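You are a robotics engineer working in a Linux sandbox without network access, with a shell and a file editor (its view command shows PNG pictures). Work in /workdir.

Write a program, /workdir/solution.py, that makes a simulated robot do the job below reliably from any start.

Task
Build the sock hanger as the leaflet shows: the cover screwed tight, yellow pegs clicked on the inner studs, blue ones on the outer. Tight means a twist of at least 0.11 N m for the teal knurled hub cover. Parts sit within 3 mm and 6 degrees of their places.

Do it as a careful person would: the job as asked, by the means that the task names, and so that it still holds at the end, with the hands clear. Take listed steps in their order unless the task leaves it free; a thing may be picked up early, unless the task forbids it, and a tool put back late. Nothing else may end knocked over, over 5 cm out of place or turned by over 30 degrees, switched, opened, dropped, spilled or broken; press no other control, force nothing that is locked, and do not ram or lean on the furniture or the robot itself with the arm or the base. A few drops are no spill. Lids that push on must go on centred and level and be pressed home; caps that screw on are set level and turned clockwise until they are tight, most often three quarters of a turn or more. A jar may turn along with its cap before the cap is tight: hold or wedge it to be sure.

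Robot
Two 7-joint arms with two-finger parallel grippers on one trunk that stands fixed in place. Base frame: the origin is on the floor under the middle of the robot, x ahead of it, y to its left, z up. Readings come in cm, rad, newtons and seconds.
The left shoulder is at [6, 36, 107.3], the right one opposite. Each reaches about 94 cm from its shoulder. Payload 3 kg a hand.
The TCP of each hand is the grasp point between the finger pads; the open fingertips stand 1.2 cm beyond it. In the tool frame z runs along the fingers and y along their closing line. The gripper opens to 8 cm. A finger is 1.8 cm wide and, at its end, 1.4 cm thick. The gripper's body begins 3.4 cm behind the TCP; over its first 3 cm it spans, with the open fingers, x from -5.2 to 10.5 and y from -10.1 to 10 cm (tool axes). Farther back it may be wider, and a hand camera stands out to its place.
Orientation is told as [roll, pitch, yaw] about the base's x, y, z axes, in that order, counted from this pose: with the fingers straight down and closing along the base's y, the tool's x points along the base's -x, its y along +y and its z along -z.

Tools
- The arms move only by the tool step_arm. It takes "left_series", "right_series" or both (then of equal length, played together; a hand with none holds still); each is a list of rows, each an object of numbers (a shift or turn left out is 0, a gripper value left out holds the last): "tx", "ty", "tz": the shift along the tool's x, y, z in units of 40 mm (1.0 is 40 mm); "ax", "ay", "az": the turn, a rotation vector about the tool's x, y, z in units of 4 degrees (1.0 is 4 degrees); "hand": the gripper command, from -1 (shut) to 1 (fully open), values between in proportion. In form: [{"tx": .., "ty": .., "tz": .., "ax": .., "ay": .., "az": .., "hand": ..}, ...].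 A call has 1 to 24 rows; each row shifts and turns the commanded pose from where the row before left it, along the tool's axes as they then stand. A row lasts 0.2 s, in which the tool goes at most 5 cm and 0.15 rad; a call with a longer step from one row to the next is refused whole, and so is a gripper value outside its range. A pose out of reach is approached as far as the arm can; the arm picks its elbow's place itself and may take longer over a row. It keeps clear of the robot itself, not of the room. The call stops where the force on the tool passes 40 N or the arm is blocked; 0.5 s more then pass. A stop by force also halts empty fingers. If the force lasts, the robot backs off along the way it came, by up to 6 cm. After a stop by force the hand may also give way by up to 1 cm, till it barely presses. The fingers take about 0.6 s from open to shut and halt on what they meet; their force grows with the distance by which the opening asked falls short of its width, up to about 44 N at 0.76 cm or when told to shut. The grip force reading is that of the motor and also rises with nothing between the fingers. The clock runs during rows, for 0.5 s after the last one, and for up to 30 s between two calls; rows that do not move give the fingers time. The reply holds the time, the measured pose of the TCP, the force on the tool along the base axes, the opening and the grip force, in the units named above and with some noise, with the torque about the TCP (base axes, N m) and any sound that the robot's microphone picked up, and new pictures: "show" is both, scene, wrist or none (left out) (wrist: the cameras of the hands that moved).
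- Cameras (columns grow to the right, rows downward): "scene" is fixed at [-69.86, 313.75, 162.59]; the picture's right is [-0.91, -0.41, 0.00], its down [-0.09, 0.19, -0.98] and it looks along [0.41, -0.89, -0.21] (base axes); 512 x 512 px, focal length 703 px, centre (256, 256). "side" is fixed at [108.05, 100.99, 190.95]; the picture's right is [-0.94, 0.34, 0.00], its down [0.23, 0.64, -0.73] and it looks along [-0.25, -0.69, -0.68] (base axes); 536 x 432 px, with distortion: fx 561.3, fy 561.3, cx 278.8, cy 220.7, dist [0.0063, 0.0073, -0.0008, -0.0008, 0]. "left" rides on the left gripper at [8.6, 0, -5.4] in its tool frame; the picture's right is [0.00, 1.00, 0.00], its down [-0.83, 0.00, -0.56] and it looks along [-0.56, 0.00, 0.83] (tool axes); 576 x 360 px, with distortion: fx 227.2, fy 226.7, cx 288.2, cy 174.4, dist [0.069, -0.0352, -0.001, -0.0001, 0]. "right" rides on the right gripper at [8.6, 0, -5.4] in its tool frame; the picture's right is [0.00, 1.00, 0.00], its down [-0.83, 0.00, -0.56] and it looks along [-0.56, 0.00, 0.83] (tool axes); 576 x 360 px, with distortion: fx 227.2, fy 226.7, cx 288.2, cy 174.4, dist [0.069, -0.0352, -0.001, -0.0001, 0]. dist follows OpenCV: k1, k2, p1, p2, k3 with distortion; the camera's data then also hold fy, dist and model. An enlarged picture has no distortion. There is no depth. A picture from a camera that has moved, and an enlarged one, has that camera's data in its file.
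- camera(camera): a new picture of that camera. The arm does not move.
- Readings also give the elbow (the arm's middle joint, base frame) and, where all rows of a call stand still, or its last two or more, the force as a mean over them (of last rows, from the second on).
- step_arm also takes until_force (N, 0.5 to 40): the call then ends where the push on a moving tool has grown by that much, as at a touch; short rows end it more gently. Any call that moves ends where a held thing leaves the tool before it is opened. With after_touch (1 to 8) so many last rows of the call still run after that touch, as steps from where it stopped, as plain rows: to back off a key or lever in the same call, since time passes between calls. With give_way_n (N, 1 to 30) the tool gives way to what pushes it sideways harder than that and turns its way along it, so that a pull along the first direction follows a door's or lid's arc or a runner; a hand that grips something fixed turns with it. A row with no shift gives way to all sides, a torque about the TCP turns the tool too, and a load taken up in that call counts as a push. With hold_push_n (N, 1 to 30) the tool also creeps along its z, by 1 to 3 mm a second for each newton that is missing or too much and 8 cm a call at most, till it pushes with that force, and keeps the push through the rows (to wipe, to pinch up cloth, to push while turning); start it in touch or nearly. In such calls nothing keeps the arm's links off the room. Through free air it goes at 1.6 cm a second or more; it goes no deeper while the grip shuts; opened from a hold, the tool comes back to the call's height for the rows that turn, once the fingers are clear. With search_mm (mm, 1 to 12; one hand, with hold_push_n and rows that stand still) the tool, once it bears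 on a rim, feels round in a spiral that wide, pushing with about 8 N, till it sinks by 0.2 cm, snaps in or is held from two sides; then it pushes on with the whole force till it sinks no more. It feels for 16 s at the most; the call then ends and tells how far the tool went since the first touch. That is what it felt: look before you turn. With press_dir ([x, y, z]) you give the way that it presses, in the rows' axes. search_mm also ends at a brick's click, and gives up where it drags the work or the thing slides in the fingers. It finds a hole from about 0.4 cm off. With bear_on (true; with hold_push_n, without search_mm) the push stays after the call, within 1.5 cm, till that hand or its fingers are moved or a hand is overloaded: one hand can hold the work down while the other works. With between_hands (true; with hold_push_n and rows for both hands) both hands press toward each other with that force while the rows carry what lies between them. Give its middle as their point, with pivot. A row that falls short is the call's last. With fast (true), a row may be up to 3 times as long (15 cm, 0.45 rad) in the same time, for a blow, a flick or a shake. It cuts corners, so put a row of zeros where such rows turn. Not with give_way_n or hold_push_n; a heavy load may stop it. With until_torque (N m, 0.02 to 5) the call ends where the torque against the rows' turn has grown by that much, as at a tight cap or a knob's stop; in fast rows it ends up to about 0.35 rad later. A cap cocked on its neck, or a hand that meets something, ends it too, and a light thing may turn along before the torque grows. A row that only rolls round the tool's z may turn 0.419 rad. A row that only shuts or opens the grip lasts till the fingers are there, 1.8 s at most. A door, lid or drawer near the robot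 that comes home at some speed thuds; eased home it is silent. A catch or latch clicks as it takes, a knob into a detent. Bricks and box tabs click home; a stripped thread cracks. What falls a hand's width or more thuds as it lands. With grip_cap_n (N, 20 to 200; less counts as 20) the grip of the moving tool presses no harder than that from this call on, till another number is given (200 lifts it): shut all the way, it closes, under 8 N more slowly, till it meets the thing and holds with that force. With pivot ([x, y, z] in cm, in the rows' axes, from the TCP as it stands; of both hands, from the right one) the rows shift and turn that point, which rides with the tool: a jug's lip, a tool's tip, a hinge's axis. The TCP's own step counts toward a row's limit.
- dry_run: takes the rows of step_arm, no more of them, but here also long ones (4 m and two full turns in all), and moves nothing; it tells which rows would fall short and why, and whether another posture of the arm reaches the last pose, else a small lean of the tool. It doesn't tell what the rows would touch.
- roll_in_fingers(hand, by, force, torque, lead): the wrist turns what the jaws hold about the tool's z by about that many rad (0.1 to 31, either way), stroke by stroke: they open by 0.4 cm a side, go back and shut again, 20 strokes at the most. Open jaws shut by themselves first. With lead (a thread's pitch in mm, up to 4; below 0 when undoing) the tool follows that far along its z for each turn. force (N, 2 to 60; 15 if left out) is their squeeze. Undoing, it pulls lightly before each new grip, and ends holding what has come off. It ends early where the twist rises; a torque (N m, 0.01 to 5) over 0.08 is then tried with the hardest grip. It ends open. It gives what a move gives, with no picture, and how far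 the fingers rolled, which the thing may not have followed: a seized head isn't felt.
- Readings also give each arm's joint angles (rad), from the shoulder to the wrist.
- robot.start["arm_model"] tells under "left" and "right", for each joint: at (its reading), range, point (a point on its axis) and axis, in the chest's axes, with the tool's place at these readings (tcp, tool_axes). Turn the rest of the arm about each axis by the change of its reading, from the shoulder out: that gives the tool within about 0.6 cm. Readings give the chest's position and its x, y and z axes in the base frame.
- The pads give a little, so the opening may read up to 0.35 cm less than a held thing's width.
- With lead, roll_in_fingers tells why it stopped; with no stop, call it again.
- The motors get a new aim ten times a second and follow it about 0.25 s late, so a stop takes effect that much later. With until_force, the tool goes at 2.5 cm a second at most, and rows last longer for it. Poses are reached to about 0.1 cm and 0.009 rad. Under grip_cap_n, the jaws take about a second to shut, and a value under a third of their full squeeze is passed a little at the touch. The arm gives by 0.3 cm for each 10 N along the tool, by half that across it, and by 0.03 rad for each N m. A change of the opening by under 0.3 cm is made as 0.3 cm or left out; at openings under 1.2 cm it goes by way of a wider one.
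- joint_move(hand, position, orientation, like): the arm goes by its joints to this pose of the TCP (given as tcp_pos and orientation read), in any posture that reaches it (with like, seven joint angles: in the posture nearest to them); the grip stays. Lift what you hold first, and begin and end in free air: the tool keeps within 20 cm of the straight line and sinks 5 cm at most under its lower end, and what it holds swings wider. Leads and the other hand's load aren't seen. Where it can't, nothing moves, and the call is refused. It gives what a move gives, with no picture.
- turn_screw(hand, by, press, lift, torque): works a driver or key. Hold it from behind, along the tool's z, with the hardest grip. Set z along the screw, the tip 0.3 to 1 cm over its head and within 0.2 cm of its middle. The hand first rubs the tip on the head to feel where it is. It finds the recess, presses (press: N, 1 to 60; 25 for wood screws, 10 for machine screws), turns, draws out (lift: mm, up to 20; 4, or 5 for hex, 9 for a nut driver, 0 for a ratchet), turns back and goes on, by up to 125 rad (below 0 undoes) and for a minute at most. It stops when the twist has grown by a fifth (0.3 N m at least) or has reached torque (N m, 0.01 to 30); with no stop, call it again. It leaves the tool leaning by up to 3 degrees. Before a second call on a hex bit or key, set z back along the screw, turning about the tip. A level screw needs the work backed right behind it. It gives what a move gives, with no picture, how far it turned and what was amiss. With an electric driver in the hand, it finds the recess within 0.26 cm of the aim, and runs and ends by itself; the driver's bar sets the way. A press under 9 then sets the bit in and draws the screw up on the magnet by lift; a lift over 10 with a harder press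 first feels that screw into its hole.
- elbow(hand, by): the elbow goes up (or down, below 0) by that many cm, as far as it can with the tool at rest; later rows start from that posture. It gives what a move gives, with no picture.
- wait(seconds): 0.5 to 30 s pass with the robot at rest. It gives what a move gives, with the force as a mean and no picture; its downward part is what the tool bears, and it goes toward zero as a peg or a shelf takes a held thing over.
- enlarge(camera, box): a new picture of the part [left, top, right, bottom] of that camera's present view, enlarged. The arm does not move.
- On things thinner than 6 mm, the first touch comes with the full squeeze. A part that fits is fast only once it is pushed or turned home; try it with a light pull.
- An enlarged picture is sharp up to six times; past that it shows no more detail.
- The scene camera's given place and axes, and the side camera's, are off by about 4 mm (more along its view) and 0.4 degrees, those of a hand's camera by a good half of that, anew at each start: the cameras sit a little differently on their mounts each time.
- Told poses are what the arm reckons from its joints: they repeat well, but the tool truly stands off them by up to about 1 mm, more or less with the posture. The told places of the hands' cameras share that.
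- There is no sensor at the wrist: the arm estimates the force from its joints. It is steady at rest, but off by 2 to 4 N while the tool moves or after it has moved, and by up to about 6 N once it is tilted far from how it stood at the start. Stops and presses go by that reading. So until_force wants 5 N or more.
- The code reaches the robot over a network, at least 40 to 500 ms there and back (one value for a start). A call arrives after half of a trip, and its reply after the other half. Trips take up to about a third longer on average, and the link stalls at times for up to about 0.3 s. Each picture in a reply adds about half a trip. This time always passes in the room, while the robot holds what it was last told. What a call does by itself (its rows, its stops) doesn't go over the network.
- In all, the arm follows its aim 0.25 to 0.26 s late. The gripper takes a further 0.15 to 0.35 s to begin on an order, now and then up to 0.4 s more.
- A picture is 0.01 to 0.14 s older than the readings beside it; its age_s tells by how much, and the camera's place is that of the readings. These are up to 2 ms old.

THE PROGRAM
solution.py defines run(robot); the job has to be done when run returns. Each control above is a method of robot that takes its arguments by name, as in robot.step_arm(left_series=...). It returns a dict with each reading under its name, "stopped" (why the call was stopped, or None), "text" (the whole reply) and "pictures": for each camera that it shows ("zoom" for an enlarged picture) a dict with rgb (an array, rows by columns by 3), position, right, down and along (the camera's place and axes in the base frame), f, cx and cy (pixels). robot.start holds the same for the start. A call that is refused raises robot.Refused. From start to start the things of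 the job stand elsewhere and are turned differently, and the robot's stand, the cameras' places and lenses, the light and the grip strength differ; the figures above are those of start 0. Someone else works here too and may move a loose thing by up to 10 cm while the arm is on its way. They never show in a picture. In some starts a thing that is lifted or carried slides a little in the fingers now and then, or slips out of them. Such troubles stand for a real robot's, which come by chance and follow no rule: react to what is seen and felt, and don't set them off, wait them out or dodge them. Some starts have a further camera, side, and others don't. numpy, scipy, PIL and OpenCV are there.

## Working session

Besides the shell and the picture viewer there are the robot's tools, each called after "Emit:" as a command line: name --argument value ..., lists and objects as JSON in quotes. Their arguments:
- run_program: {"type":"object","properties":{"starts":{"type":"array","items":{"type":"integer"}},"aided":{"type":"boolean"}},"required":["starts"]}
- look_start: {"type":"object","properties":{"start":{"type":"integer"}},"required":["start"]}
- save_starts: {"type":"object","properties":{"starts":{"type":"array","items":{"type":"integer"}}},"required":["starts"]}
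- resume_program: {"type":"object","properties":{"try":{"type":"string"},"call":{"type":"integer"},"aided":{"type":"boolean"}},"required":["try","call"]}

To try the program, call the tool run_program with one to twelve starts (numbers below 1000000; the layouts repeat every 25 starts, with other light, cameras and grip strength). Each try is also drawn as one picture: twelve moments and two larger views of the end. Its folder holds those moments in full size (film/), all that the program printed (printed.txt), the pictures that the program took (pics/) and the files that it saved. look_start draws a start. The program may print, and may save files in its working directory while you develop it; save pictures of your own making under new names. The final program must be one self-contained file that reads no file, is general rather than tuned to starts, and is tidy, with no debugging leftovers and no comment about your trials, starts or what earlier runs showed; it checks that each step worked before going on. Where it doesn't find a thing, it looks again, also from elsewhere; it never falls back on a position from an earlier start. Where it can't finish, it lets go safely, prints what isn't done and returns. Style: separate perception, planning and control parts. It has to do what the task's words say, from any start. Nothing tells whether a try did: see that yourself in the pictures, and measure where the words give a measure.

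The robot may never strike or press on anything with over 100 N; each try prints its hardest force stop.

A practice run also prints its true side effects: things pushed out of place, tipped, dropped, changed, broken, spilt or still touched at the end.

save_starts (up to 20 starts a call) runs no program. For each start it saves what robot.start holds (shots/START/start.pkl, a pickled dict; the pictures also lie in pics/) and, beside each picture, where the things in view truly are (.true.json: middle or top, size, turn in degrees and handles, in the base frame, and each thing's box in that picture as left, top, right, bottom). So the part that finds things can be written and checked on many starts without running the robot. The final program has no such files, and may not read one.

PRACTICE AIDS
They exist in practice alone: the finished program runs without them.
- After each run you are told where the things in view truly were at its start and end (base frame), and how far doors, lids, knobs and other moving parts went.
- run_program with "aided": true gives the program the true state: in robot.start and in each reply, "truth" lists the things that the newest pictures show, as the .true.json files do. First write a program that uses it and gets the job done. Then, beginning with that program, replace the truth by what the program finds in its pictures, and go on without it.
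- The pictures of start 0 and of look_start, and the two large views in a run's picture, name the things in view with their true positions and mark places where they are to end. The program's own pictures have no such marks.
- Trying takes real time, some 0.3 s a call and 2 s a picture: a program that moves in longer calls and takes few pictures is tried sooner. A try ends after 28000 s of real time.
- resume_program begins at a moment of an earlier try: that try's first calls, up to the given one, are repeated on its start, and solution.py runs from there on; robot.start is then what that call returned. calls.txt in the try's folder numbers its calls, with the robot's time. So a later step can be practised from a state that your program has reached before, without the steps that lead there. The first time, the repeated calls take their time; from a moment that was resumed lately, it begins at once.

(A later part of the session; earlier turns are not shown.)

```bash
cd /workdir; python3 -c "
import json,glob,pickle
for i in range(25):
    th={}
    for f in glob.glob(f'shots/{i}/pics/*.true.json'):
        for t in json.load(open(f))['things']:
            th[(t['name'],tuple(t['centre']))]=t
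    s=pickle.load(open(f'shots/{i}/start.pkl','rb'))
    print(i, list(s['pictures']), set(k[0] for k in th)-{'teal hanger hub','white hanger arm','teal knurled hub cover','yellow hanger peg','blue hanger peg'})
    for k,t in sorted(th.items()):
        if 'peg' in k[0]: continue
        print('   ',k[0][-6:],t['centre'],t['yaw'],t['size'] if 'arm' not in k[0] else '',end=';')
    p=[t for k,t in th.items() if 'peg' in k[0]]
    import numpy as np
    print('\n    pegs',len(p),np.mean([t['centre'] for t in p],0).round(1),set(t['yaw'] for t in p))
"
```

```text
0 ['scene', 'right', 'left', 'side'] set()
    er hub [77.4, 3.6, 75.3] -72.0 [10.0, 19.2, 3.0];     cover [59.2, -28.6, 75.0] -84.0 [8.4, 8.0, 2.1];    er arm [62.2, 22.3, 75.1] -91.0 ;    er arm [66.2, 24.1, 75.1] -82.0 ;    er arm [71.2, 25.5, 75.1] -82.0 ;    er arm [75.8, 24.6, 75.1] -97.0 ;    er arm [84.0, 30.8, 75.1] -79.0 ;    er arm [91.2, 29.2, 75.1] -103.0 ;
    pegs 8 [ 78.2 -32.9  78. ] {-62.0}
1 ['scene', 'right', 'left', 'side'] set()
    er hub [73.0, 1.2, 75.3] -71.0 [10.0, 19.2, 3.0];     cover [60.8, -23.4, 75.0] -73.0 [8.4, 8.0, 2.1];    er arm [58.4, 32.1, 75.1] -90.0 ;    er arm [66.9, 30.6, 75.1] -86.0 ;    er arm [70.9, 32.2, 75.1] -89.0 ;    er arm [74.7, 26.9, 75.1] -92.0 ;    er arm [79.7, 31.7, 75.1] -97.0 ;    er arm [88.4, 17.4, 75.1] -76.0 ;
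    pegs 8 [ 78.5 -20.1  78. ] {-90.0}
2 ['scene', 'right', 'left', 'side'] set()
    er hub [70.1, -2.1, 75.3] -113.0 [10.0, 19.2, 3.0];     cover [61.8, -22.5, 75.0] -67.0 [8.4, 8.0, 2.1];    er arm [60.4, 15.6, 75.1] -86.0 ;    er arm [62.2, 31.3, 75.1] -90.0 ;    er arm [71.9, 24.0, 75.1] -87.0 ;    er arm [76.5, 27.8, 75.1] -84.0 ;    er arm [80.9, 21.8, 75.1] -86.0 ;    er arm [91.4, 22.4, 75.1] -75.0 ;
    pegs 8 [ 77.7 -32.6  78. ] {-90.0}
3 ['scene', 'right', 'left', 'side'] set()
    er hub [68.4, -0.1, 75.3] -88.0 [10.0, 19.2, 3.0];     cover [59.8, -22.3, 75.0] -105.0 [8.4, 8.0, 2.1];    er arm [59.3, 22.8, 75.1] -68.0 ;    er arm [66.8, 26.3, 75.1] -95.0 ;    er arm [71.6, 29.3, 75.1] -93.0 ;    er arm [75.0, 31.0, 75.1] -90.0 ;    er arm [85.6, 26.6, 75.1] -75.0 ;    er arm [93.0, 25.2, 75.1] -68.0 ;
    pegs 8 [ 78.  -22.4  78. ] {-110.0}
4 ['scene', 'right', 'left', 'side'] set()
    er hub [75.3, -6.0, 75.3] -80.0 [10.0, 19.2, 3.0];     cover [63.2, -20.9, 75.0] -80.0 [8.4, 8.0, 2.1];    er arm [55.3, 26.0, 75.1] -84.0 ;    er arm [64.9, 29.7, 75.1] -94.0 ;    er arm [70.8, 21.6, 75.1] -88.0 ;    er arm [76.3, 25.6, 75.1] -95.0 ;    er arm [81.3, 32.1, 75.1] -87.0 ;    er arm [87.2, 21.2, 75.1] -98.0 ;
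    pegs 8 [ 80.6 -28.4  78. ] {-99.0}
5 ['scene', 'right', 'left', 'side'] set()
    er hub [79.1, -0.5, 75.3] -82.0 [10.0, 19.2, 3.0];     cover [60.5, -30.1, 75.0] -82.0 [8.4, 8.0, 2.1];    er arm [57.6, 32.6, 75.1] -86.0 ;    er arm [64.0, 24.4, 75.1] -83.0 ;    er arm [71.6, 22.8, 75.1] -94.0 ;    er arm [76.5, 29.7, 75.1] -93.0 ;    er arm [83.0, 30.3, 75.1] -89.0 ;    er arm [90.4, 23.5, 75.1] -92.0 ;
    pegs 8 [ 79.  -23.5  78. ] {-51.0}
6 ['scene', 'right', 'left', 'side'] set()
    er hub [76.1, -2.8, 75.3] -120.0 [10.0, 19.2, 3.0];     cover [59.8, -23.1, 75.0] -58.0 [8.4, 8.0, 2.1];    er arm [57.3, 22.4, 75.1] -83.0 ;    er arm [63.6, 28.8, 75.1] -106.0 ;    er arm [69.7, 30.1, 75.1] -84.0 ;    er arm [75.5, 27.9, 75.1] -78.0 ;    er arm [80.8, 30.3, 75.1] -92.0 ;    er arm [85.5, 30.5, 75.1] -90.0 ;
    pegs 8 [ 76.9 -33.6  78. ] {-82.0}
7 ['scene', 'right', 'left', 'side'] set()
    er hub [77.6, 4.7, 75.3] -82.0 [10.0, 19.2, 3.0];     cover [59.9, -22.2, 75.0] -69.0 [8.4, 8.0, 2.1];    er arm [59.2, 26.2, 75.1] -87.0 ;    er arm [65.5, 20.0, 75.1] -107.0 ;    er arm [71.1, 33.4, 75.1] -91.0 ;    er arm [74.5, 33.3, 75.1] -89.0 ;    er arm [79.7, 24.2, 75.1] -74.0 ;    er arm [91.3, 28.1, 75.1] -83.0 ;
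    pegs 8 [ 76.8 -25.7  78. ] {-88.0}
8 ['scene', 'right', 'left', 'side'] set()
    er hub [72.7, 5.6, 75.3] -113.0 [10.0, 19.2, 3.0];     cover [65.0, -15.0, 75.0] -70.0 [8.4, 8.0, 2.1];    er arm [57.2, 22.8, 75.1] -104.0 ;    er arm [63.0, 29.8, 75.1] -81.0 ;    er arm [69.8, 26.0, 75.1] -90.0 ;    er arm [74.4, 23.8, 75.1] -87.0 ;    er arm [79.5, 32.7, 75.1] -91.0 ;    er arm [84.7, 32.3, 75.1] -110.0 ;
    pegs 8 [ 80.4 -31.8  78. ] {-90.0}
9 ['scene', 'right', 'left', 'side'] set()
    er hub [80.7, 5.1, 75.3] -111.0 [10.0, 19.2, 3.0];     cover [60.2, -24.3, 75.0] -114.0 [8.4, 8.0, 2.1];    er arm [59.2, 16.7, 75.1] -72.0 ;    er arm [62.4, 32.4, 75.1] -81.0 ;    er arm [70.1, 31.0, 75.1] -98.0 ;    er arm [76.4, 28.4, 75.1] -87.0 ;    er arm [84.1, 28.8, 75.1] -87.0 ;    er arm [91.2, 27.0, 75.1] -77.0 ;
    pegs 8 [ 78.3 -25.6  78. ] {-76.0}
10 ['scene', 'right', 'left', 'side'] set()
    er hub [77.0, 2.8, 75.3] -69.0 [10.0, 19.2, 3.0];     cover [68.1, -15.3, 75.0] -96.0 [8.4, 8.0, 2.1];    er arm [58.6, 31.9, 75.1] -123.0 ;    er arm [66.4, 28.0, 75.1] -83.0 ;    er arm [71.5, 24.1, 75.1] -95.0 ;    er arm [76.4, 30.3, 75.1] -92.0 ;    er arm [81.8, 31.4, 75.1] -92.0 ;    er arm [90.4, 19.9, 75.1] -88.0 ;
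    pegs 8 [ 76.8 -34.8  78. ] {-97.0}
11 ['scene', 'right', 'left', 'side'] set()
    er hub [76.7, 3.3, 75.3] -98.0 [10.0, 19.2, 3.0];     cover [62.1, -30.6, 75.0] -95.0 [8.4, 8.0, 2.1];    er arm [58.0, 27.3, 75.1] -83.0 ;    er arm [62.0, 20.0, 75.1] -92.0 ;    er arm [68.7, 23.4, 75.1] -116.0 ;    er arm [75.2, 29.2, 75.1] -85.0 ;    er arm [82.4, 26.5, 75.1] -71.0 ;    er arm [90.0, 30.1, 75.1] -98.0 ;
    pegs 8 [ 80.  -27.2  78. ] {-59.0}
12 ['scene', 'right', 'left', 'side'] set()
    er hub [73.0, 4.2, 75.3] -79.0 [10.0, 19.2, 3.0];     cover [62.5, -22.7, 75.0] -86.0 [8.4, 8.0, 2.1];    er arm [57.3, 30.8, 75.1] -83.0 ;    er arm [64.3, 22.1, 75.1] -104.0 ;    er arm [71.1, 29.8, 75.1] -86.0 ;    er arm [77.0, 29.5, 75.1] -86.0 ;    er arm [80.8, 22.2, 75.1] -87.0 ;    er arm [87.7, 31.5, 75.1] -68.0 ;
    pegs 8 [ 76.3 -17.9  78. ] {-86.0}
13 ['scene', 'right', 'left', 'side'] set()
    er hub [76.0, -3.2, 75.3] -119.0 [10.0, 19.2, 3.0];     cover [58.1, -19.2, 75.0] -90.0 [8.4, 8.0, 2.1];    er arm [59.4, 24.7, 75.1] -111.0 ;    er arm [65.4, 15.2, 75.1] -84.0 ;    er arm [71.3, 28.4, 75.1] -89.0 ;    er arm [77.4, 16.5, 75.1] -88.0 ;    er arm [84.1, 30.3, 75.1] -120.0 ;    er arm [91.7, 30.4, 75.1] -101.0 ;
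    pegs 8 [ 75.6 -29.   78. ] {-96.0}
14 ['scene', 'right', 'left', 'side'] set()
    er hub [69.7, 1.4, 75.3] -81.0 [10.0, 19.2, 3.0];     cover [61.1, -27.1, 75.0] -115.0 [8.4, 8.0, 2.1];    er arm [60.8, 23.0, 75.1] -105.0 ;    er arm [65.8, 19.6, 75.1] -92.0 ;    er arm [70.7, 31.9, 75.1] -95.0 ;    er arm [75.3, 22.2, 75.1] -98.0 ;    er arm [80.1, 19.5, 75.1] -90.0 ;    er arm [85.3, 21.4, 75.1] -73.0 ;
    pegs 8 [ 79.1 -27.   78. ] {-71.0}
15 ['scene', 'right', 'left', 'side'] set()
    er hub [77.3, 4.7, 75.3] -125.0 [10.0, 19.2, 3.0];     cover [65.5, -13.9, 75.0] -113.0 [8.4, 8.0, 2.1];    er arm [56.1, 26.3, 75.1] -79.0 ;    er arm [64.0, 22.6, 75.1] -92.0 ;    er arm [71.0, 32.4, 75.1] -99.0 ;    er arm [76.7, 30.6, 75.1] -87.0 ;    er arm [83.6, 27.5, 75.1] -115.0 ;    er arm [90.9, 19.5, 75.1] -89.0 ;
    pegs 8 [ 76.4 -33.   78. ] {-102.0}
16 ['scene', 'right', 'left', 'side'] set()
    er hub [75.5, -3.4, 75.3] -101.0 [10.0, 19.2, 3.0];     cover [60.3, -20.3, 75.0] -61.0 [8.4, 8.0, 2.1];    er arm [58.8, 16.8, 75.1] -61.0 ;    er arm [65.2, 33.5, 75.1] -75.0 ;    er arm [70.4, 31.1, 75.1] -89.0 ;    er arm [75.3, 33.1, 75.1] -76.0 ;    er arm [81.8, 22.1, 75.1] -98.0 ;    er arm [90.0, 22.1, 75.1] -78.0 ;
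    pegs 8 [ 76.7 -33.7  78. ] {-103.0}
17 ['scene', 'right', 'left', 'side'] set()
    er hub [75.6, -1.5, 75.3] -79.0 [10.0, 19.2, 3.0];     cover [57.7, -24.4, 75.0] -90.0 [8.4, 8.0, 2.1];    er arm [57.8, 31.4, 75.1] -88.0 ;    er arm [64.2, 28.9, 75.1] -79.0 ;    er arm [70.0, 26.9, 75.1] -77.0 ;    er arm [77.1, 29.9, 75.1] -95.0 ;    er arm [81.7, 27.4, 75.1] -92.0 ;    er arm [89.3, 25.1, 75.1] -85.0 ;
    pegs 8 [ 77.  -22.3  78. ] {-100.0}
18 ['scene', 'right', 'left', 'side'] set()
    er hub [81.4, -0.3, 75.3] -89.0 [10.0, 19.2, 3.0];     cover [60.9, -16.6, 75.0] -83.0 [8.4, 8.0, 2.1];    er arm [55.0, 22.5, 75.1] -87.0 ;    er arm [60.9, 29.3, 75.1] -95.0 ;    er arm [71.8, 17.9, 75.1] -94.0 ;    er arm [72.7, 33.5, 75.1] -86.0 ;    er arm [80.4, 26.8, 75.1] -96.0 ;    er arm [87.0, 33.7, 75.1] -74.0 ;
    pegs 8 [ 76.2 -20.2  78. ] {-104.0}
19 ['scene', 'right', 'left', 'side'] set()
    er hub [77.4, -6.5, 75.3] -67.0 [10.0, 19.2, 3.0];     cover [64.5, -33.2, 75.0] -76.0 [8.4, 8.0, 2.1];    er arm [59.1, 17.9, 75.1] -71.0 ;    er arm [64.8, 27.0, 75.1] -85.0 ;    er arm [69.6, 22.3, 75.1] -91.0 ;    er arm [75.7, 25.3, 75.1] -78.0 ;    er arm [81.4, 28.8, 75.1] -86.0 ;    er arm [86.5, 26.7, 75.1] -91.0 ;
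    pegs 8 [ 77.8 -33.6  78. ] {-90.0}
20 ['scene', 'right', 'left', 'side'] set()
    er hub [74.2, 6.5, 75.3] -94.0 [10.0, 19.2, 3.0];     cover [59.6, -28.3, 75.0] -105.0 [8.4, 8.0, 2.1];    er arm [59.6, 16.2, 75.1] -84.0 ;    er arm [63.2, 33.4, 75.1] -92.0 ;    er arm [69.0, 26.0, 75.1] -113.0 ;    er arm [76.6, 22.9, 75.1] -93.0 ;    er arm [82.4, 29.3, 75.1] -90.0 ;    er arm [91.1, 26.9, 75.1] -64.0 ;
    pegs 8 [ 76.6 -21.8  78. ] {-99.0}
21 ['scene', 'right', 'left', 'side'] set()
    er hub [69.7, 5.2, 75.3] -71.0 [10.0, 19.2, 3.0];     cover [63.3, -19.6, 75.0] -104.0 [8.4, 8.0, 2.1];    er arm [60.8, 24.1, 75.1] -99.0 ;    er arm [65.6, 26.2, 75.1] -89.0 ;    er arm [69.1, 30.3, 75.1] -91.0 ;    er arm [75.3, 23.3, 75.1] -100.0 ;    er arm [82.3, 25.9, 75.1] -89.0 ;    er arm [87.3, 30.6, 75.1] -102.0 ;
    pegs 8 [ 78.8 -20.5  78. ] {-89.0}
22 ['scene', 'right', 'left', 'side'] set()
    er hub [75.9, 6.5, 75.3] -79.0 [10.0, 19.2, 3.0];     cover [60.1, -22.9, 75.0] -124.0 [8.4, 8.0, 2.1];    er arm [58.5, 29.6, 75.1] -98.0 ;    er arm [65.7, 32.0, 75.1] -93.0 ;    er arm [71.4, 27.6, 75.1] -89.0 ;    er arm [76.9, 23.9, 75.1] -91.0 ;    er arm [81.6, 31.8, 75.1] -97.0 ;    er arm [87.0, 29.7, 75.1] -96.0 ;
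    pegs 8 [ 76.7 -19.4  78. ] {-89.0}
23 ['scene', 'right', 'left', 'side'] set()
    er hub [82.8, 0.5, 75.3] -87.0 [10.0, 19.2, 3.0];     cover [62.7, -24.3, 75.0] -64.0 [8.4, 8.0, 2.1];    er arm [56.6, 27.4, 75.1] -84.0 ;    er arm [63.1, 25.0, 75.1] -80.0 ;    er arm [69.1, 23.8, 75.1] -104.0 ;    er arm [76.4, 31.1, 75.1] -101.0 ;    er arm [83.3, 25.2, 75.1] -96.0 ;    er arm [89.0, 22.1, 75.1] -95.0 ;
    pegs 8 [ 77.6 -19.9  78. ] {-84.0}
24 ['scene', 'right', 'left', 'side'] set()
    er hub [76.2, 5.3, 75.3] -120.0 [10.0, 19.2, 3.0];     cover [63.5, -15.1, 75.0] -89.0 [8.4, 8.0, 2.1];    er arm [56.7, 22.5, 75.1] -95.0 ;    er arm [63.7, 30.0, 75.1] -87.0 ;    er arm [69.8, 25.0, 75.1] -103.0 ;    er arm [75.2, 30.4, 75.1] -88.0 ;    er arm [82.1, 35.0, 75.1] -92.0 ;    er arm [89.3, 30.6, 75.1] -95.0 ;
    pegs 8 [ 79.2 -25.6  78. ] {-69.0}
```

```bash
mkdir -p /workdir/dev; cd /workdir; cat > dev/base.py <<'EOF'
import numpy as np, cv2, math, time
from scipy.spatial.transform import Rotation as Rot
R0 = np.diag([-1.0, 1.0, -1.0])
def rpy(r=0,p=0,y=0):
    return Rot.from_euler('xyz',[r,p,y]).as_matrix() @ R0
class Arm:
    def __init__(s, robot, side, st):
        s.robot=robot; s.side=side; s.st=st
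    def pose(s):
        r=s.st['r']
        return np.array(r[s.side+'_tcp_pos'],float), rpy(*r[s.side+'_orientation'])
    def rows(s,p,R,step=4.0,ang=0.13,frm=None,hand=None):
        p0,Ra=frm or s.pose()
        rv=Rot.from_matrix(Ra.T@R).as_rotvec()
        n=max(1,int(math.ceil(max(np.linalg.norm(p-p0)/step,np.linalg.norm(rv)/ang))))
        out=[]
        for i in range(n):
            Ri=Ra@Rot.from_rotvec(rv*i/n).as_matrix()
            d=Ri.T@(p-p0)/n/4.0
            a=np.degrees(rv/n)/4.0
            row=dict(tx=float(d[0]),ty=float(d[1]),tz=float(d[2]),ax=float(a[0]),ay=float(a[1]),az=float(a[2]))
            if hand is not None: row['hand']=hand
            out.append(row)
        return out
    def step(s,rows,**k):
        r=s.robot.step_arm(**{s.side+'_series':rows},**k)
        s.st['r']=r
        return r
    def go(s,p,R,step=4.0,hand=None,**k):
        rows=s.rows(np.array(p,float),R,step,hand=hand)
        while rows:
            r=s.step(rows[:24],**k); rows=rows[24:]
            if r['stopped']: print('stopped',r['stopped']); break
        return r
EOF
cat dev/base.py > solution.py; cat >> solution.py <<'EOF'
def run(robot):
    st={'r':robot.start}
    L=Arm(robot,'left',st); Rr=Arm(robot,'right',st)
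    print([ (t['name'],t['centre']) for t in robot.start['truth']])
    r=L.go([78,0,104],rpy(0,-0.35,0),show='wrist'); print(r['text'])
    print({k:v for k,v in r.items() if k not in('text','pictures','truth')})
    r=robot.enlarge(camera='left',box=[140,40,440,340]); print(r['text']); print({k:v for k,v in r['pictures']['zoom'].items() if k!='rgb'}, r['pictures']['zoom']['rgb'].shape)
    r=L.go([84,0,100],rpy(0,-0.45,0),show='wrist')
    r=robot.enlarge(camera='left',box=[140,0,440,300])
    # hub from above
    r=L.go([74,2,88],rpy(0,0.3,0),show='wrist'); print(r['text'])
    r=robot.enlarge(camera='left',box=[188,50,388,250])
    r=L.go([73,2,82],rpy(0,0,0),show='wrist'); print(r['text'])
    r=robot.enlarge(camera='left',box=[168,50,408,290])
    r=L.go([73,2,90],rpy(0,0,0))
    r=L.go([63,23,90],rpy(0,0,0))
    r=L.go([63,23,81],rpy(0,0,0),show='wrist')
    r=robot.enlarge(camera='left',box=[148,50,428,290])
    r=L.go([63,23,100],rpy(0,0,0))
    r=Rr.go([59,-28,100],rpy(0,0,0))
    r=Rr.go([59,-28,81],rpy(0,0,0),show='wrist')
    r=robot.enlarge(camera='right',box=[188,70,388,270])
    r=Rr.go([59,-28,90],rpy(0,0,0))
    r=Rr.go([73,-30,87],rpy(0,0,0),show='wrist')
    r=robot.enlarge(camera='right',box=[188,70,388,270])
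    r=Rr.go([73,-30,87],rpy(0,0,-1.0),show='wrist')
    r=robot.enlarge(camera='right',box=[188,70,388,270])
    print(r.get('truth'))
EOF
```

```text
(no output)
```

Emit:
run_program --starts '[0]' --aided true

```text
start 0: the program ran to its end; ended at 26 s after 21 calls; force stops 0; side effects: none; picture: runs/003_start0/film.png
truly, at the start (base frame, cm): teal hanger hub middle [77.4, 3.6, 75.3], turned -72.0 degrees; white hanger arm middle [62.2, 22.3, 75.1], turned -91.0 degrees; white hanger arm middle [66.2, 24.1, 75.1], turned -82.0 degrees; white hanger arm middle [71.2, 25.5, 75.1], turned -82.0 degrees; white hanger arm middle [75.8, 24.6, 75.1], turned -97.0 degrees; white hanger arm middle [91.2, 29.2, 75.1], turned -103.0 degrees; white hanger arm middle [84.0, 30.8, 75.1], turned -79.0 degrees; teal knurled hub cover middle [59.2, -28.6, 75.0], turned -84.0 degrees; yellow hanger peg middle [70.8, -27.6, 78.0], turned -62.0 degrees; yellow hanger peg middle [82.7, -38.3, 78.0], turned -62.0 degrees; yellow hanger peg middle [75.5, -36.4, 78.0], turned -62.0 degrees; yellow hanger peg middle [78.0, -29.5, 78.0], turned -62.0 degrees; yellow hanger peg middle [82.8, -26.9, 78.0], turned -62.0 degrees; yellow hanger peg middle [85.2, -31.3, 78.0], turned -62.0 degrees; blue hanger peg middle [73.1, -32.0, 78.0], turned -62.0 degrees; blue hanger peg middle [77.8, -40.9, 78.0], turned -62.0 degrees
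truly, at the end (base frame, cm): teal hanger hub middle [77.4, 3.6, 75.3], turned -72.0 degrees; white hanger arm middle [62.2, 22.3, 75.1], turned -91.0 degrees; white hanger arm middle [66.2, 24.1, 75.1], turned -82.0 degrees; white hanger arm middle [71.2, 25.5, 75.1], turned -82.0 degrees; white hanger arm middle [75.8, 24.6, 75.1], turned -97.0 degrees; white hanger arm middle [91.2, 29.2, 75.1], turned -103.0 degrees; white hanger arm middle [84.0, 30.8, 75.1], turned -79.0 degrees; teal knurled hub cover middle [59.2, -28.6, 75.0], turned -84.0 degrees; yellow hanger peg middle [70.8, -27.6, 78.0], turned -62.0 degrees; yellow hanger peg middle [82.7, -38.3, 78.0], turned -62.0 degrees; yellow hanger peg middle [75.5, -36.4, 78.0], turned -62.0 degrees; yellow hanger peg middle [78.0, -29.5, 78.0], turned -62.0 degrees; yellow hanger peg middle [82.8, -26.9, 78.0], turned -62.0 degrees; yellow hanger peg middle [85.2, -31.3, 78.0], turned -62.0 degrees; blue hanger peg middle [73.1, -32.0, 78.0], turned -62.0 degrees; blue hanger peg middle [77.8, -40.9, 78.0], turned -62.0 degrees
[-0.867, -0.33, 0.007, 2.548, 0.003, 0.923, -0.862]
right_elbow: [4.5, -34.1, 139.9]
left joints allow a turn about the tool's z of: [4.538, -1.745]
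chest position: [-0.02, -0.01, 107.3]
chest axes: [[1.0, 0.0001, 0.0002], [-0.0001, 1.0, 0.0], [-0.0002, 0.0, 1.0]]
[{'name': 'teal hanger hub', 'centre': [77.4, 3.6, 75.3], 'size': [10.0, 19.2, 3.0], 'yaw': -72.0, 'tilt': 0, 'foot_top_z': [73.8, 76.8]}, {'name': 'white hanger arm', 'centre': [62.2, 22.3, 75.1], 'size': [13.6, 1.4, 2.3], 'yaw': -91.0, 'tilt': 0, 'foot_top_z': [74.0, 76.3]}, {'name': 'white hanger arm', 'centre': [66.2, 24.1, 75.1], 'size': [13.6, 1.4, 2.3], 'yaw': -82.0, 'tilt': 0, 'foot_top_z': [74.0, 76.3]}, {'name': 'white hanger arm', 'centre': [71.2, 25.5, 75.1], 'size': [13.6, 1.4, 2.3], 'yaw': -82.0, 'tilt': 0, 'foot_top_z': [74.0, 76.3]}, {'name': 'white hanger arm', 'centre': [75.8, 24.6, 75.1], 'size': [13.6, 1.4, 2.3], 'yaw': -97.0, 'tilt': 0, 'foot_top_z': [74.0, 76.3]}, {'name': 'white hanger arm', 'centre': [91.2, 29.2, 75.1], 'size': [13.6, 1.4, 2.3], 'yaw': -103.0, 'tilt': 0, 'foot_top_z': [74.0, 76.3]}, {'name': 'white hanger arm', 'centre': [84.0, 30.8, 75.1], 'size': [13.6, 1.4, 2.3], 'yaw': -79.0, 'tilt': 0, 'foot_top_z': [74.0, 76.3]}, {'name': 'teal knurled hub cover', 'centre': [59.2, -28.6, 75.0], 'size': [8.4, 8.0, 2.1], 'yaw': -84.0, 'tilt': 0, 'foot_top_z': [74.0, 76.1]}, {'name': 'yellow hanger peg', 'centre': [70.8, -27.6, 78.0], 'size': [2.1, 1.3, 6.4], 'yaw': -62.0, 'tilt': 0, 'foot_top_z': [74.8, 81.2]}, {'name': 'yellow hanger peg', 'centre': [82.7, -38.3, 78.0], 'size': [2.1, 1.3, 6.4], 'yaw': -62.0, 'tilt': 0, 'foot_top_z': [74.8, 81.2]}, {'name': 'yellow hanger peg', 'centre': [75.5, -36.4, 78.0], 'size': [2.1, 1.3, 6.4], 'yaw': -62.0, 'tilt': 0, 'foot_top_z': [74.8, 81.2]}, {'name': 'yellow hanger peg', 'centre': [78.0, -29.5, 78.0], 'size': [2.1, 1.3, 6.4], 'yaw': -62.0, 'tilt': 0, 'foot_top_z': [74.8, 81.2]}, {'name':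 'yellow hanger peg', 'centre': [82.8, -26.9, 78.0], 'size': [2.1, 1.3, 6.4], 'yaw': -62.0, 'tilt': 0, 'foot_top_z': [74.8, 81.2]}, {'name': 'yellow hanger peg', 'centre': [85.2, -31.3, 78.0], 'size': [2.1, 1.3, 6.4], 'yaw': -62.0, 'tilt': 0, 'foot_top_z': [74.8, 81.2]}, {'name': 'blue hanger peg', 'centre': [73.1, -32.0, 78.0], 'size': [2.1, 1.3, 6.4], 'yaw': -62.0, 'tilt': 0, 'foot_top_z': [74.8, 81.2]}, {'name': 'blue hanger peg', 'centre': [77.8, -40.9, 78.0], 'size': [2.1, 1.3, 6.4], 'yaw': -62.0, 'tilt': 0, 'foot_top_z': [74.8, 81.2]}]
```

```bash
cd /workdir; ls runs/003_start0 runs/003_start0/pics; cut -c1-600 runs/003_start0/printed.txt | head -70; cat runs/003_start0/calls.txt | cut -c1-200
```

```text
runs/003_start0:
calls.txt
film
film.png
pics
printed.txt
solution.py

runs/003_start0/pics:
000_left.json
000_left.png
000_right.json
000_right.png
000_scene.json
000_scene.png
000_side.json
000_side.png
001_left.json
001_left.png
002_zoom.json
002_zoom.png
003_left.json
003_left.png
004_zoom.json
004_zoom.png
005_left.json
005_left.png
007_zoom.json
007_zoom.png
008_left.json
008_left.png
009_zoom.json
009_zoom.png
013_left.json
013_left.png
014_zoom.json
014_zoom.png
018_right.json
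018_right.png
019_zoom.json
019_zoom.png
021_right.json
021_right.png
022_zoom.json
022_zoom.png
024_right.json
024_right.png
025_zoom.json
025_zoom.png
[('teal hanger hub', [77.4, 3.6, 75.3]), ('white hanger arm', [62.2, 22.3, 75.1]), ('white hanger arm', [66.2, 24.1, 75.1]), ('white hanger arm', [71.2, 25.5, 75.1]), ('white hanger arm', [75.8, 24.6, 75.1]), ('white hanger arm', [91.2, 29.2, 75.1]), ('white hanger arm', [84.0, 30.8, 75.1]), ('teal knurled hub cover', [59.2, -28.6, 75.0]), ('yellow hanger peg', [70.8, -27.6, 78.0]), ('yellow hanger peg', [82.7, -38.3, 78.0]), ('yellow hanger peg', [75.5, -36.4, 78.0]), ('yellow hanger peg', [78.0, -29.5, 78.0]), ('yellow hanger peg', [82.8, -26.9, 78.0]), ('yellow hanger peg', [85.2, -31.3, 78
t: 2.4
left_tcp_pos: [78.03, -0.04, 103.96]
left_orientation: [0.002, -0.351, 0.0]
left_force: [-3.2, 1.1, -0.9]
left_moment: [-0.09, -0.45, -0.15]
left_grip_width: 8.0
left_gripper_force: 0.1
left_joint angles: [0.459, 0.714, 0.052, 1.194, -0.248, 0.937, 0.611]
left_elbow: [30.02, 23.7, 125.79]
right_tcp_pos: [33.36, -67.85, 102.6]
right_orientation: [0.0, 0.0, 0.0]
right_force: [0.2, 0.3, 0.2]
right_moment: [-0.09, 0.08, 0.13]
right_grip_width: 8.0
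right_gripper_force: 0.0
right_joint angles: [-0.867, -0.33, 0.007, 2.548, 0.003, 0.923, -0.862]
right_elbow: [4.5, -34.1, 139.9]
left joints allow a turn about the tool's z of: [4.538, -1.571]
chest position: [0.01, -0.01, 107.3]
chest axes: [[1.0, -0.0001, 0.0], [0.0001, 1.0, 0.0], [0.0, 0.0, 1.0]]
{'stopped': None, 't': 2.4, 'left_tcp_pos': [78.03, -0.04, 103.96], 'left_orientation': [0.002, -0.351, 0.0], 'left_force': [-3.2, 1.1, -0.9], 'left_moment': [-0.09, -0.45, -0.15], 'left_grip_width': 8.0, 'left_gripper_force': 0.1, 'left_joint angles': [0.459, 0.714, 0.052, 1.194, -0.248, 0.937, 0.611], 'left_elbow': [30.02, 23.7, 125.79], 'right_tcp_pos': [33.36, -67.85, 102.6], 'right_orientation': [0.0, 0.0, 0.0], 'right_force': [0.2, 0.3, 0.2], 'right_moment': [-0.09, 0.08, 0.13], 'right_grip_width': 8.0, 'right_gripper_force': 0.0, 'right_joint angles': [-0.867, -0.33, 0.007, 2.548, 0.003
1.22 times; it has an f, cx and cy of its own
{'position': array([ 6.8000e+01, -9.0000e-02,  1.0615e+02]), 'right': array([-5.0e-04,  1.0e+00,  1.9e-03]), 'down': array([ 0.5813, -0.0013,  0.8137]), 'along': array([ 0.8137,  0.0015, -0.5813]), 'f': 277.0, 'cx': 285.8, 'cy': 160.7, 'age_s': 0.024} (358, 576, 3)
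t: 6.1
left_tcp_pos: [76.13, 1.6, 90.68]
left_orientation: [-0.007, 0.133, 0.0]
left_force: [0.9, 0.2, -1.9]
left_moment: [0.0, 0.1, -0.05]
left_grip_width: 8.0
left_gripper_force: 0.0
left_joint angles: [0.403, 1.267, 0.147, 0.436, -0.077, 1.559, 0.459]
left_elbow: [35.51, 22.1, 109.01]
left hand out of reach, approached as far as the arm can: row 5 (row 5: the arm is stretched; short by 0.8 cm and 0.035 rad)
right_tcp_pos: [33.36, -67.85, 102.6]
right_orientation: [0.0, 0.0, 0.0]
right_force: [-0.2, 1.0, -0.7]
right_moment: [-0.18, -0.1, 0.07]
right_grip_width: 8.0
right_gripper_force: 0.1
right_joint angles: [-0.867, -0.33, 0.007, 2.548, 0.003, 0.923, -0.864]
right_elbow: [4.5, -34.1, 139.9]
left joints allow a turn about the tool's z of: [4.189, -1.571]
chest position: [0.0, -0.01, 107.3]
chest axes: [[1.0, 0.0001, 0.0], [-0.0001, 1.0, 0.0], [0.0, 0.0, 1.0]]
t: 8.1
left_tcp_pos: [72.94, 2.12, 82.0]
left_orientation: [0.006, -0.003, 0.0]
left_force: [-2.9, 0.6, 0.1]
left_moment: [-0.07, -0.37, 0.02]
left_grip_width: 8.0
left_gripper_force: 0.1
left_joint angles: [0.435, 0.951, 0.049, 1.26, -0.058, 0.932, 0.497]
left_elbow: [33.51, 22.8, 118.99]
right_tcp_pos: [33.34, -67.85, 102.6]
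right_orientation: [0.0, 0.0, 0.0]
right_force: [-0.9, 0.5, 0.8]
right_moment: [-0.07, -0.2, 0.14]
right_grip_width: 8.0
right_gripper_force: 0.1
right_joint angles: [-0.867, -0.33, 0.007, 2.548, 0.003, 0.923, -0.862]
right_elbow: [4.5, -34.1, 139.9]
left joints allow a turn about the tool's z of: [4.538, -1.745]
chest position: [-0.02, -0.01, 107.3]
chest axes: [[1.0, 0.0001, 0.0002], [-0.0001, 1.0, 0.0], [-0.0002, 0.0, 1.0]]
[{'name': 'teal hanger hub', 'centre': [77.4, 3.6, 75.3], 'size': [10.0, 19.2, 3.0], 'yaw': -72.0, 'tilt': 0, 'foot_top_z': [73.8, 76.8]}, {'name': 'white hanger arm', 'centre': [62.2, 22.3, 75.1], 'size': [13.6, 1.4, 2.3], 'yaw': -91.0, 'tilt': 0, 'foot_top_z': [74.0, 76.3]}, {'name': 'white hanger arm', 'centre': [66.2, 24.1, 75.1], 'size': [13.6, 1.4, 2.3], 'yaw': -82.0, 'tilt': 0, 'foot_top_z': [74.0, 76.3]}, {'name': 'white hanger arm', 'centre': [71.2, 25.5, 75.1], 'size': [13.6, 1.4, 2.3], 'yaw': -82.0, 'tilt': 0, 'foot_top_z': [74.0, 76.3]}, {'name': 'white hanger arm', 'centre': [75.8
1 2.4 s step_arm
2 2.7 s enlarge
3 4.0 s step_arm
4 4.3 s enlarge
5 6.1 s step_arm
6 6.4 s enlarge
7 8.1 s step_arm
8 8.4 s enlarge
9 9.8 s step_arm
10 11.7 s step_arm
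11 12.9 s step_arm
12 13.2 s enlarge
13 15.0 s step_arm
14 18.2 s step_arm
15 19.9 s step_arm
16 20.2 s enlarge
17 21.6 s step_arm
18 23.0 s step_arm
19 23.3 s enlarge
20 25.7 s step_arm
21 25.9 s enlarge
```

```bash
cd /workdir; cat > dev/mont.py <<'EOF'
import sys, cv2, numpy as np
# mont.py out cols scale [r] files...
out=sys.argv[1]; cols=int(sys.argv[2]); sc=float(sys.argv[3]); fs=sys.argv[4:]
rot = fs[0]=='r'
if rot: fs=fs[1:]
ims=[cv2.imread(f) for f in fs]
if rot: ims=[i[::-1,::-1].copy() for i in ims]
ims=[cv2.resize(i,None,fx=sc,fy=sc,interpolation=cv2.INTER_CUBIC if sc>1 else cv2.INTER_AREA) for i in ims]
H=max(i.shape[0] for i in ims); W=max(i.shape[1] for i in ims)
rows=(len(ims)+cols-1)//cols
M=np.zeros((rows*H,cols*W,3),np.uint8)
for k,i in enumerate(ims):
    y=(k//cols)*H; x=(k%cols)*W
    M[y:y+i.shape[0],x:x+i.shape[1]]=i
    cv2.putText(M,fs[k].split('/')[-1][:-4],(x+3,y+14),0,0.45,(0,0,255),1)
cv2.imwrite(out,M)
EOF
P=runs/003_start0/pics; python3 dev/mont.py m0.png 1 2 r $P/002_zoom.png $P/004_zoom.png;  python3 dev/mont.py m1.png 2 1.2 $P/007_zoom.png $P/009_zoom.png $P/014_zoom.png $P/019_zoom.png $P/022_zoom.png $P/025_zoom.png
```

```text
(no output)
```

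View /workdir/m0.png

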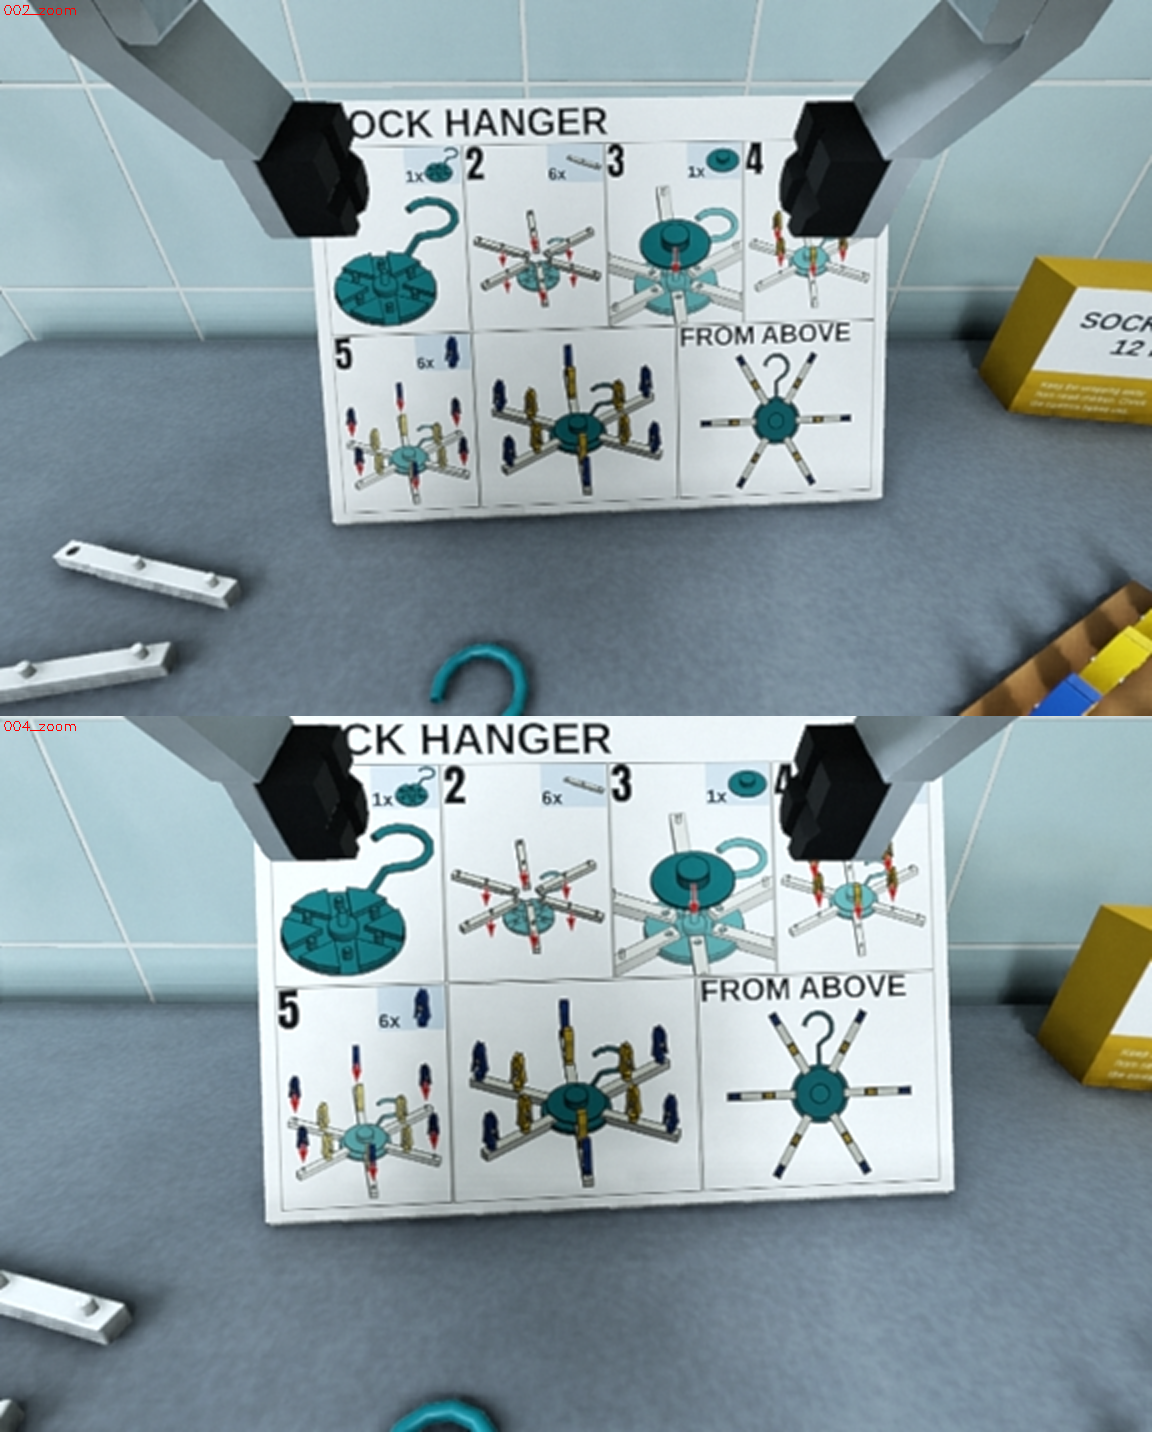

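View /workdir/m1.png

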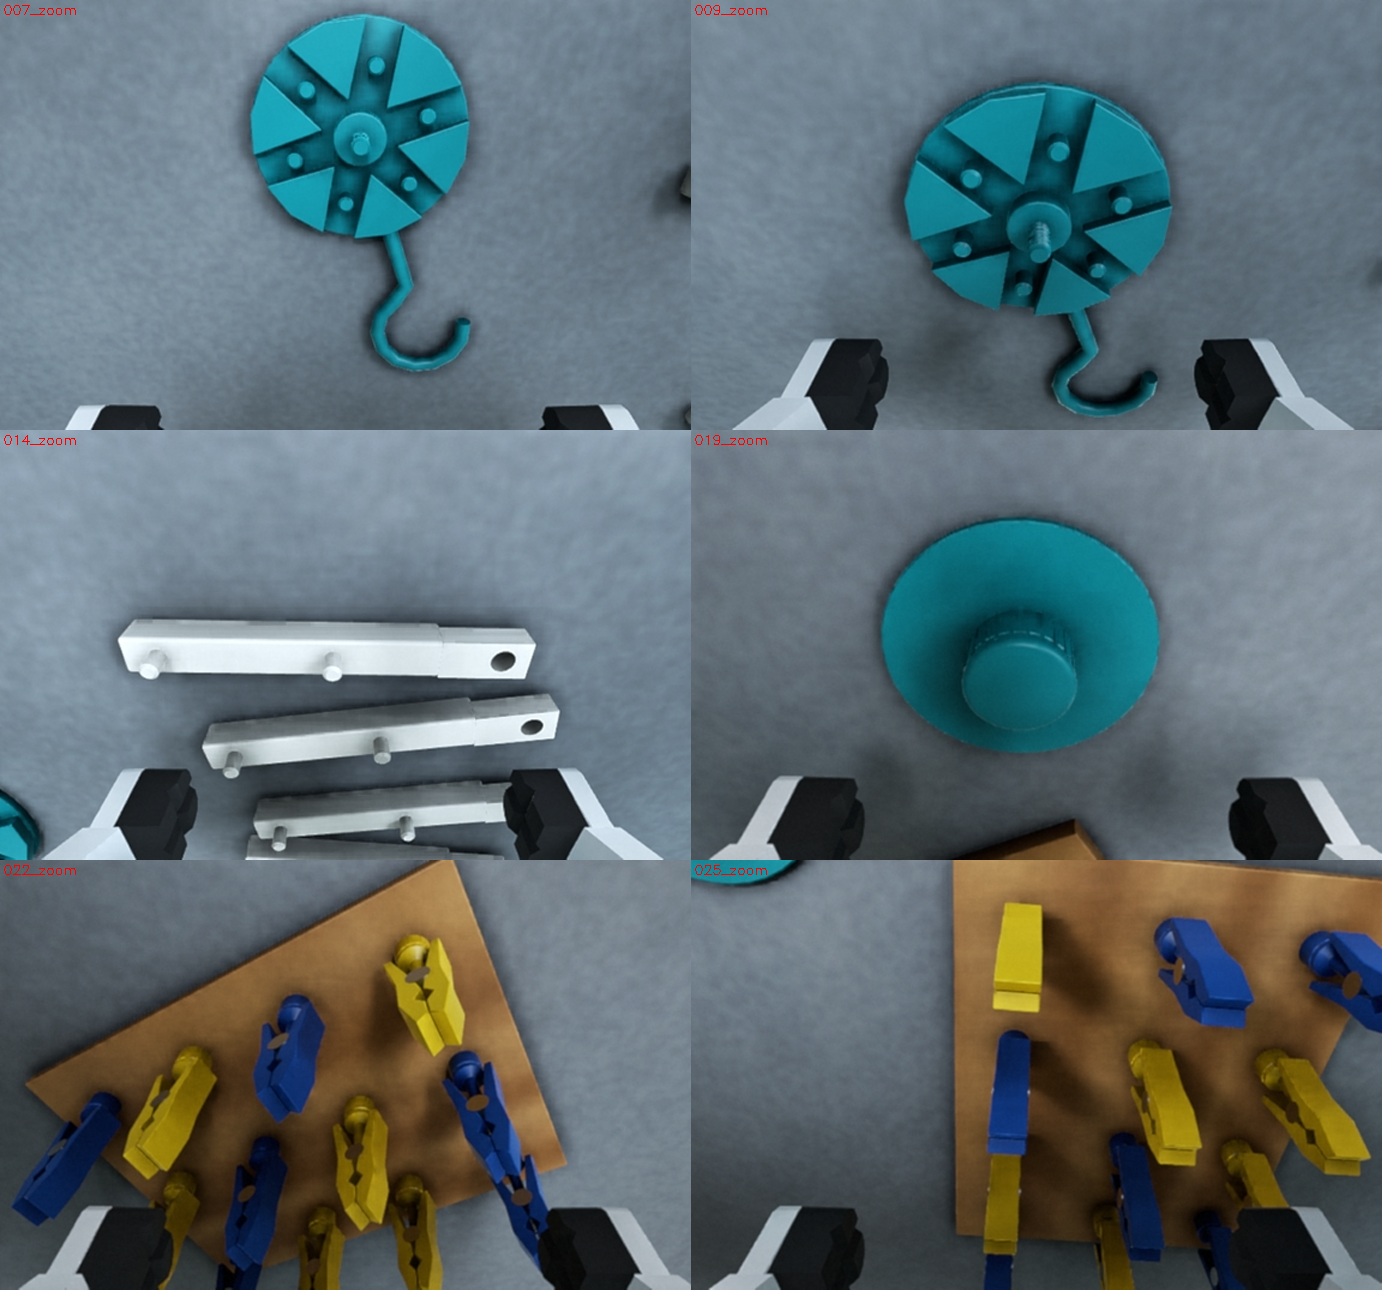

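```bash
cd /workdir; cat >> dev/base.py <<'EOF'
def project(pic,P):
    P=np.atleast_2d(np.array(P,float))-pic['position']
    z=P@pic['along']; x=P@pic['right']/z; y=P@pic['down']/z
    if 'dist' in pic:
        k1,k2,p1,p2,k3=pic['dist']; r2=x*x+y*y; g=1+k1*r2+k2*r2*r2+k3*r2**3
        x,y=x*g+2*p1*x*y+p2*(r2+2*x*x), y*g+p1*(r2+2*y*y)+2*p2*x*y
    return np.stack([pic['f']*x+pic['cx'],pic.get('fy',pic['f'])*y+pic['cy']],-1)
CAMP=np.array([8.6,0,-5.4]); CAMR=np.array([0,1.0,0]); CAMD=np.array([-0.8267,0,-0.5625]); CAMA=np.array([-0.5625,0,0.8267])
def handcam(p,R):
    return dict(position=p+R@CAMP,right=R@CAMR,down=R@CAMD,along=R@CAMA,f=227.2,cx=288.2,cy=174.4,dist=[0.069, -0.0352, -0.001, -0.0001, 0])
def zoom(arm,P,span):
    c=handcam(*arm.pose()); u,v=project(c,P)[0]
    d=(np.array(P)-c['position'])@c['along']
    h=max(30,span/2/d*c['f']); w=h*1.6
    return arm.robot.enlarge(camera=arm.side,box=[int(u-w),int(v-h),int(u+w),int(v+h)])['pictures']['zoom']
EOF
cat dev/base.py > solution.py; cat >> solution.py <<'EOF'
def run(robot):
    st={'r':robot.start}
    L=Arm(robot,'left',st); Rr=Arm(robot,'right',st)
    r=L.go([78,0,104],rpy(0,-0.35,0))
    r=L.go([84,0,100],rpy(0,-0.45,0),show='wrist')
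    # leaflet panels (pixel boxes)
    for b in ([178,55,298,135],[248,55,368,135],[308,55,428,135],[178,130,298,210],[248,130,368,210],[308,130,428,210]):
        z=robot.enlarge(camera='left',box=b); print(z['text'])
    r=L.go([70,2,95],rpy(0,0,0))
    r=L.go([73,2,80.5],rpy(0,0,0))
    H=[73.0,2.2,75.5]
    zoom(L,H,10); zoom(L,H,4)
    r=L.go([71,2,86],rpy(0,0,0))
    r=L.go([68,2,84],rpy(0,-0.5,0)); zoom(L,H,8)
    r=L.go([71,2,86],rpy(0,0,0))
    r=L.go([73,2,82],rpy(0,0,1.2)); zoom(L,H,10)
    r=L.go([73,2,82],rpy(0,0,-1.2)); zoom(L,H,10)
    r=L.go([73,2,90],rpy(0,0,0))
    r=L.go([63,23,90],rpy(0,0,0))
    r=L.go([62.2,22.3,80],rpy(0,0,0)); zoom(L,[62.2,22.3,75],9); zoom(L,[62.2,27,75],4); zoom(L,[62.2,17,75],4)
    r=L.go([60,22.3,82],rpy(0,-0.6,0)); zoom(L,[62.2,22.3,75],9); zoom(L,[62.2,27,75],4); zoom(L,[62.2,17,75],4)
    r=L.go([62.2,22.3,82],rpy(0,0,0))
    r=L.go([69,22.3,82],rpy(0,0,0)); zoom(L,[62.2,22.3,75],9)
    r=L.go([63,23,100],rpy(0,0,0))
    r=Rr.go([59,-28,100],rpy(0,0,0))
    r=Rr.go([57,-28.6,82],rpy(0,-0.6,0)); zoom(Rr,[59.2,-28.6,75],6)
    r=Rr.go([57,-28.6,88],rpy(0,-0.6,0))
    r=Rr.go([66,-29,86],rpy(0,-0.6,0.49)); zoom(Rr,[70.8,-27.6,78],8); zoom(Rr,[70.8,-27.6,76],4)
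    r=Rr.go([70,-29,88],rpy(0,0,0))
    r=Rr.go([72,-24,86],rpy(0,-0.5,-1.08)); zoom(Rr,[70.8,-27.6,78],8)
    r=Rr.go([72,-28,88],rpy(0,0,0))
    r=Rr.go([79.4,-27.6,85],rpy(0,0,0)); zoom(Rr,[70.8,-27.6,80],5)
EOF
```

```text
(no output)
```

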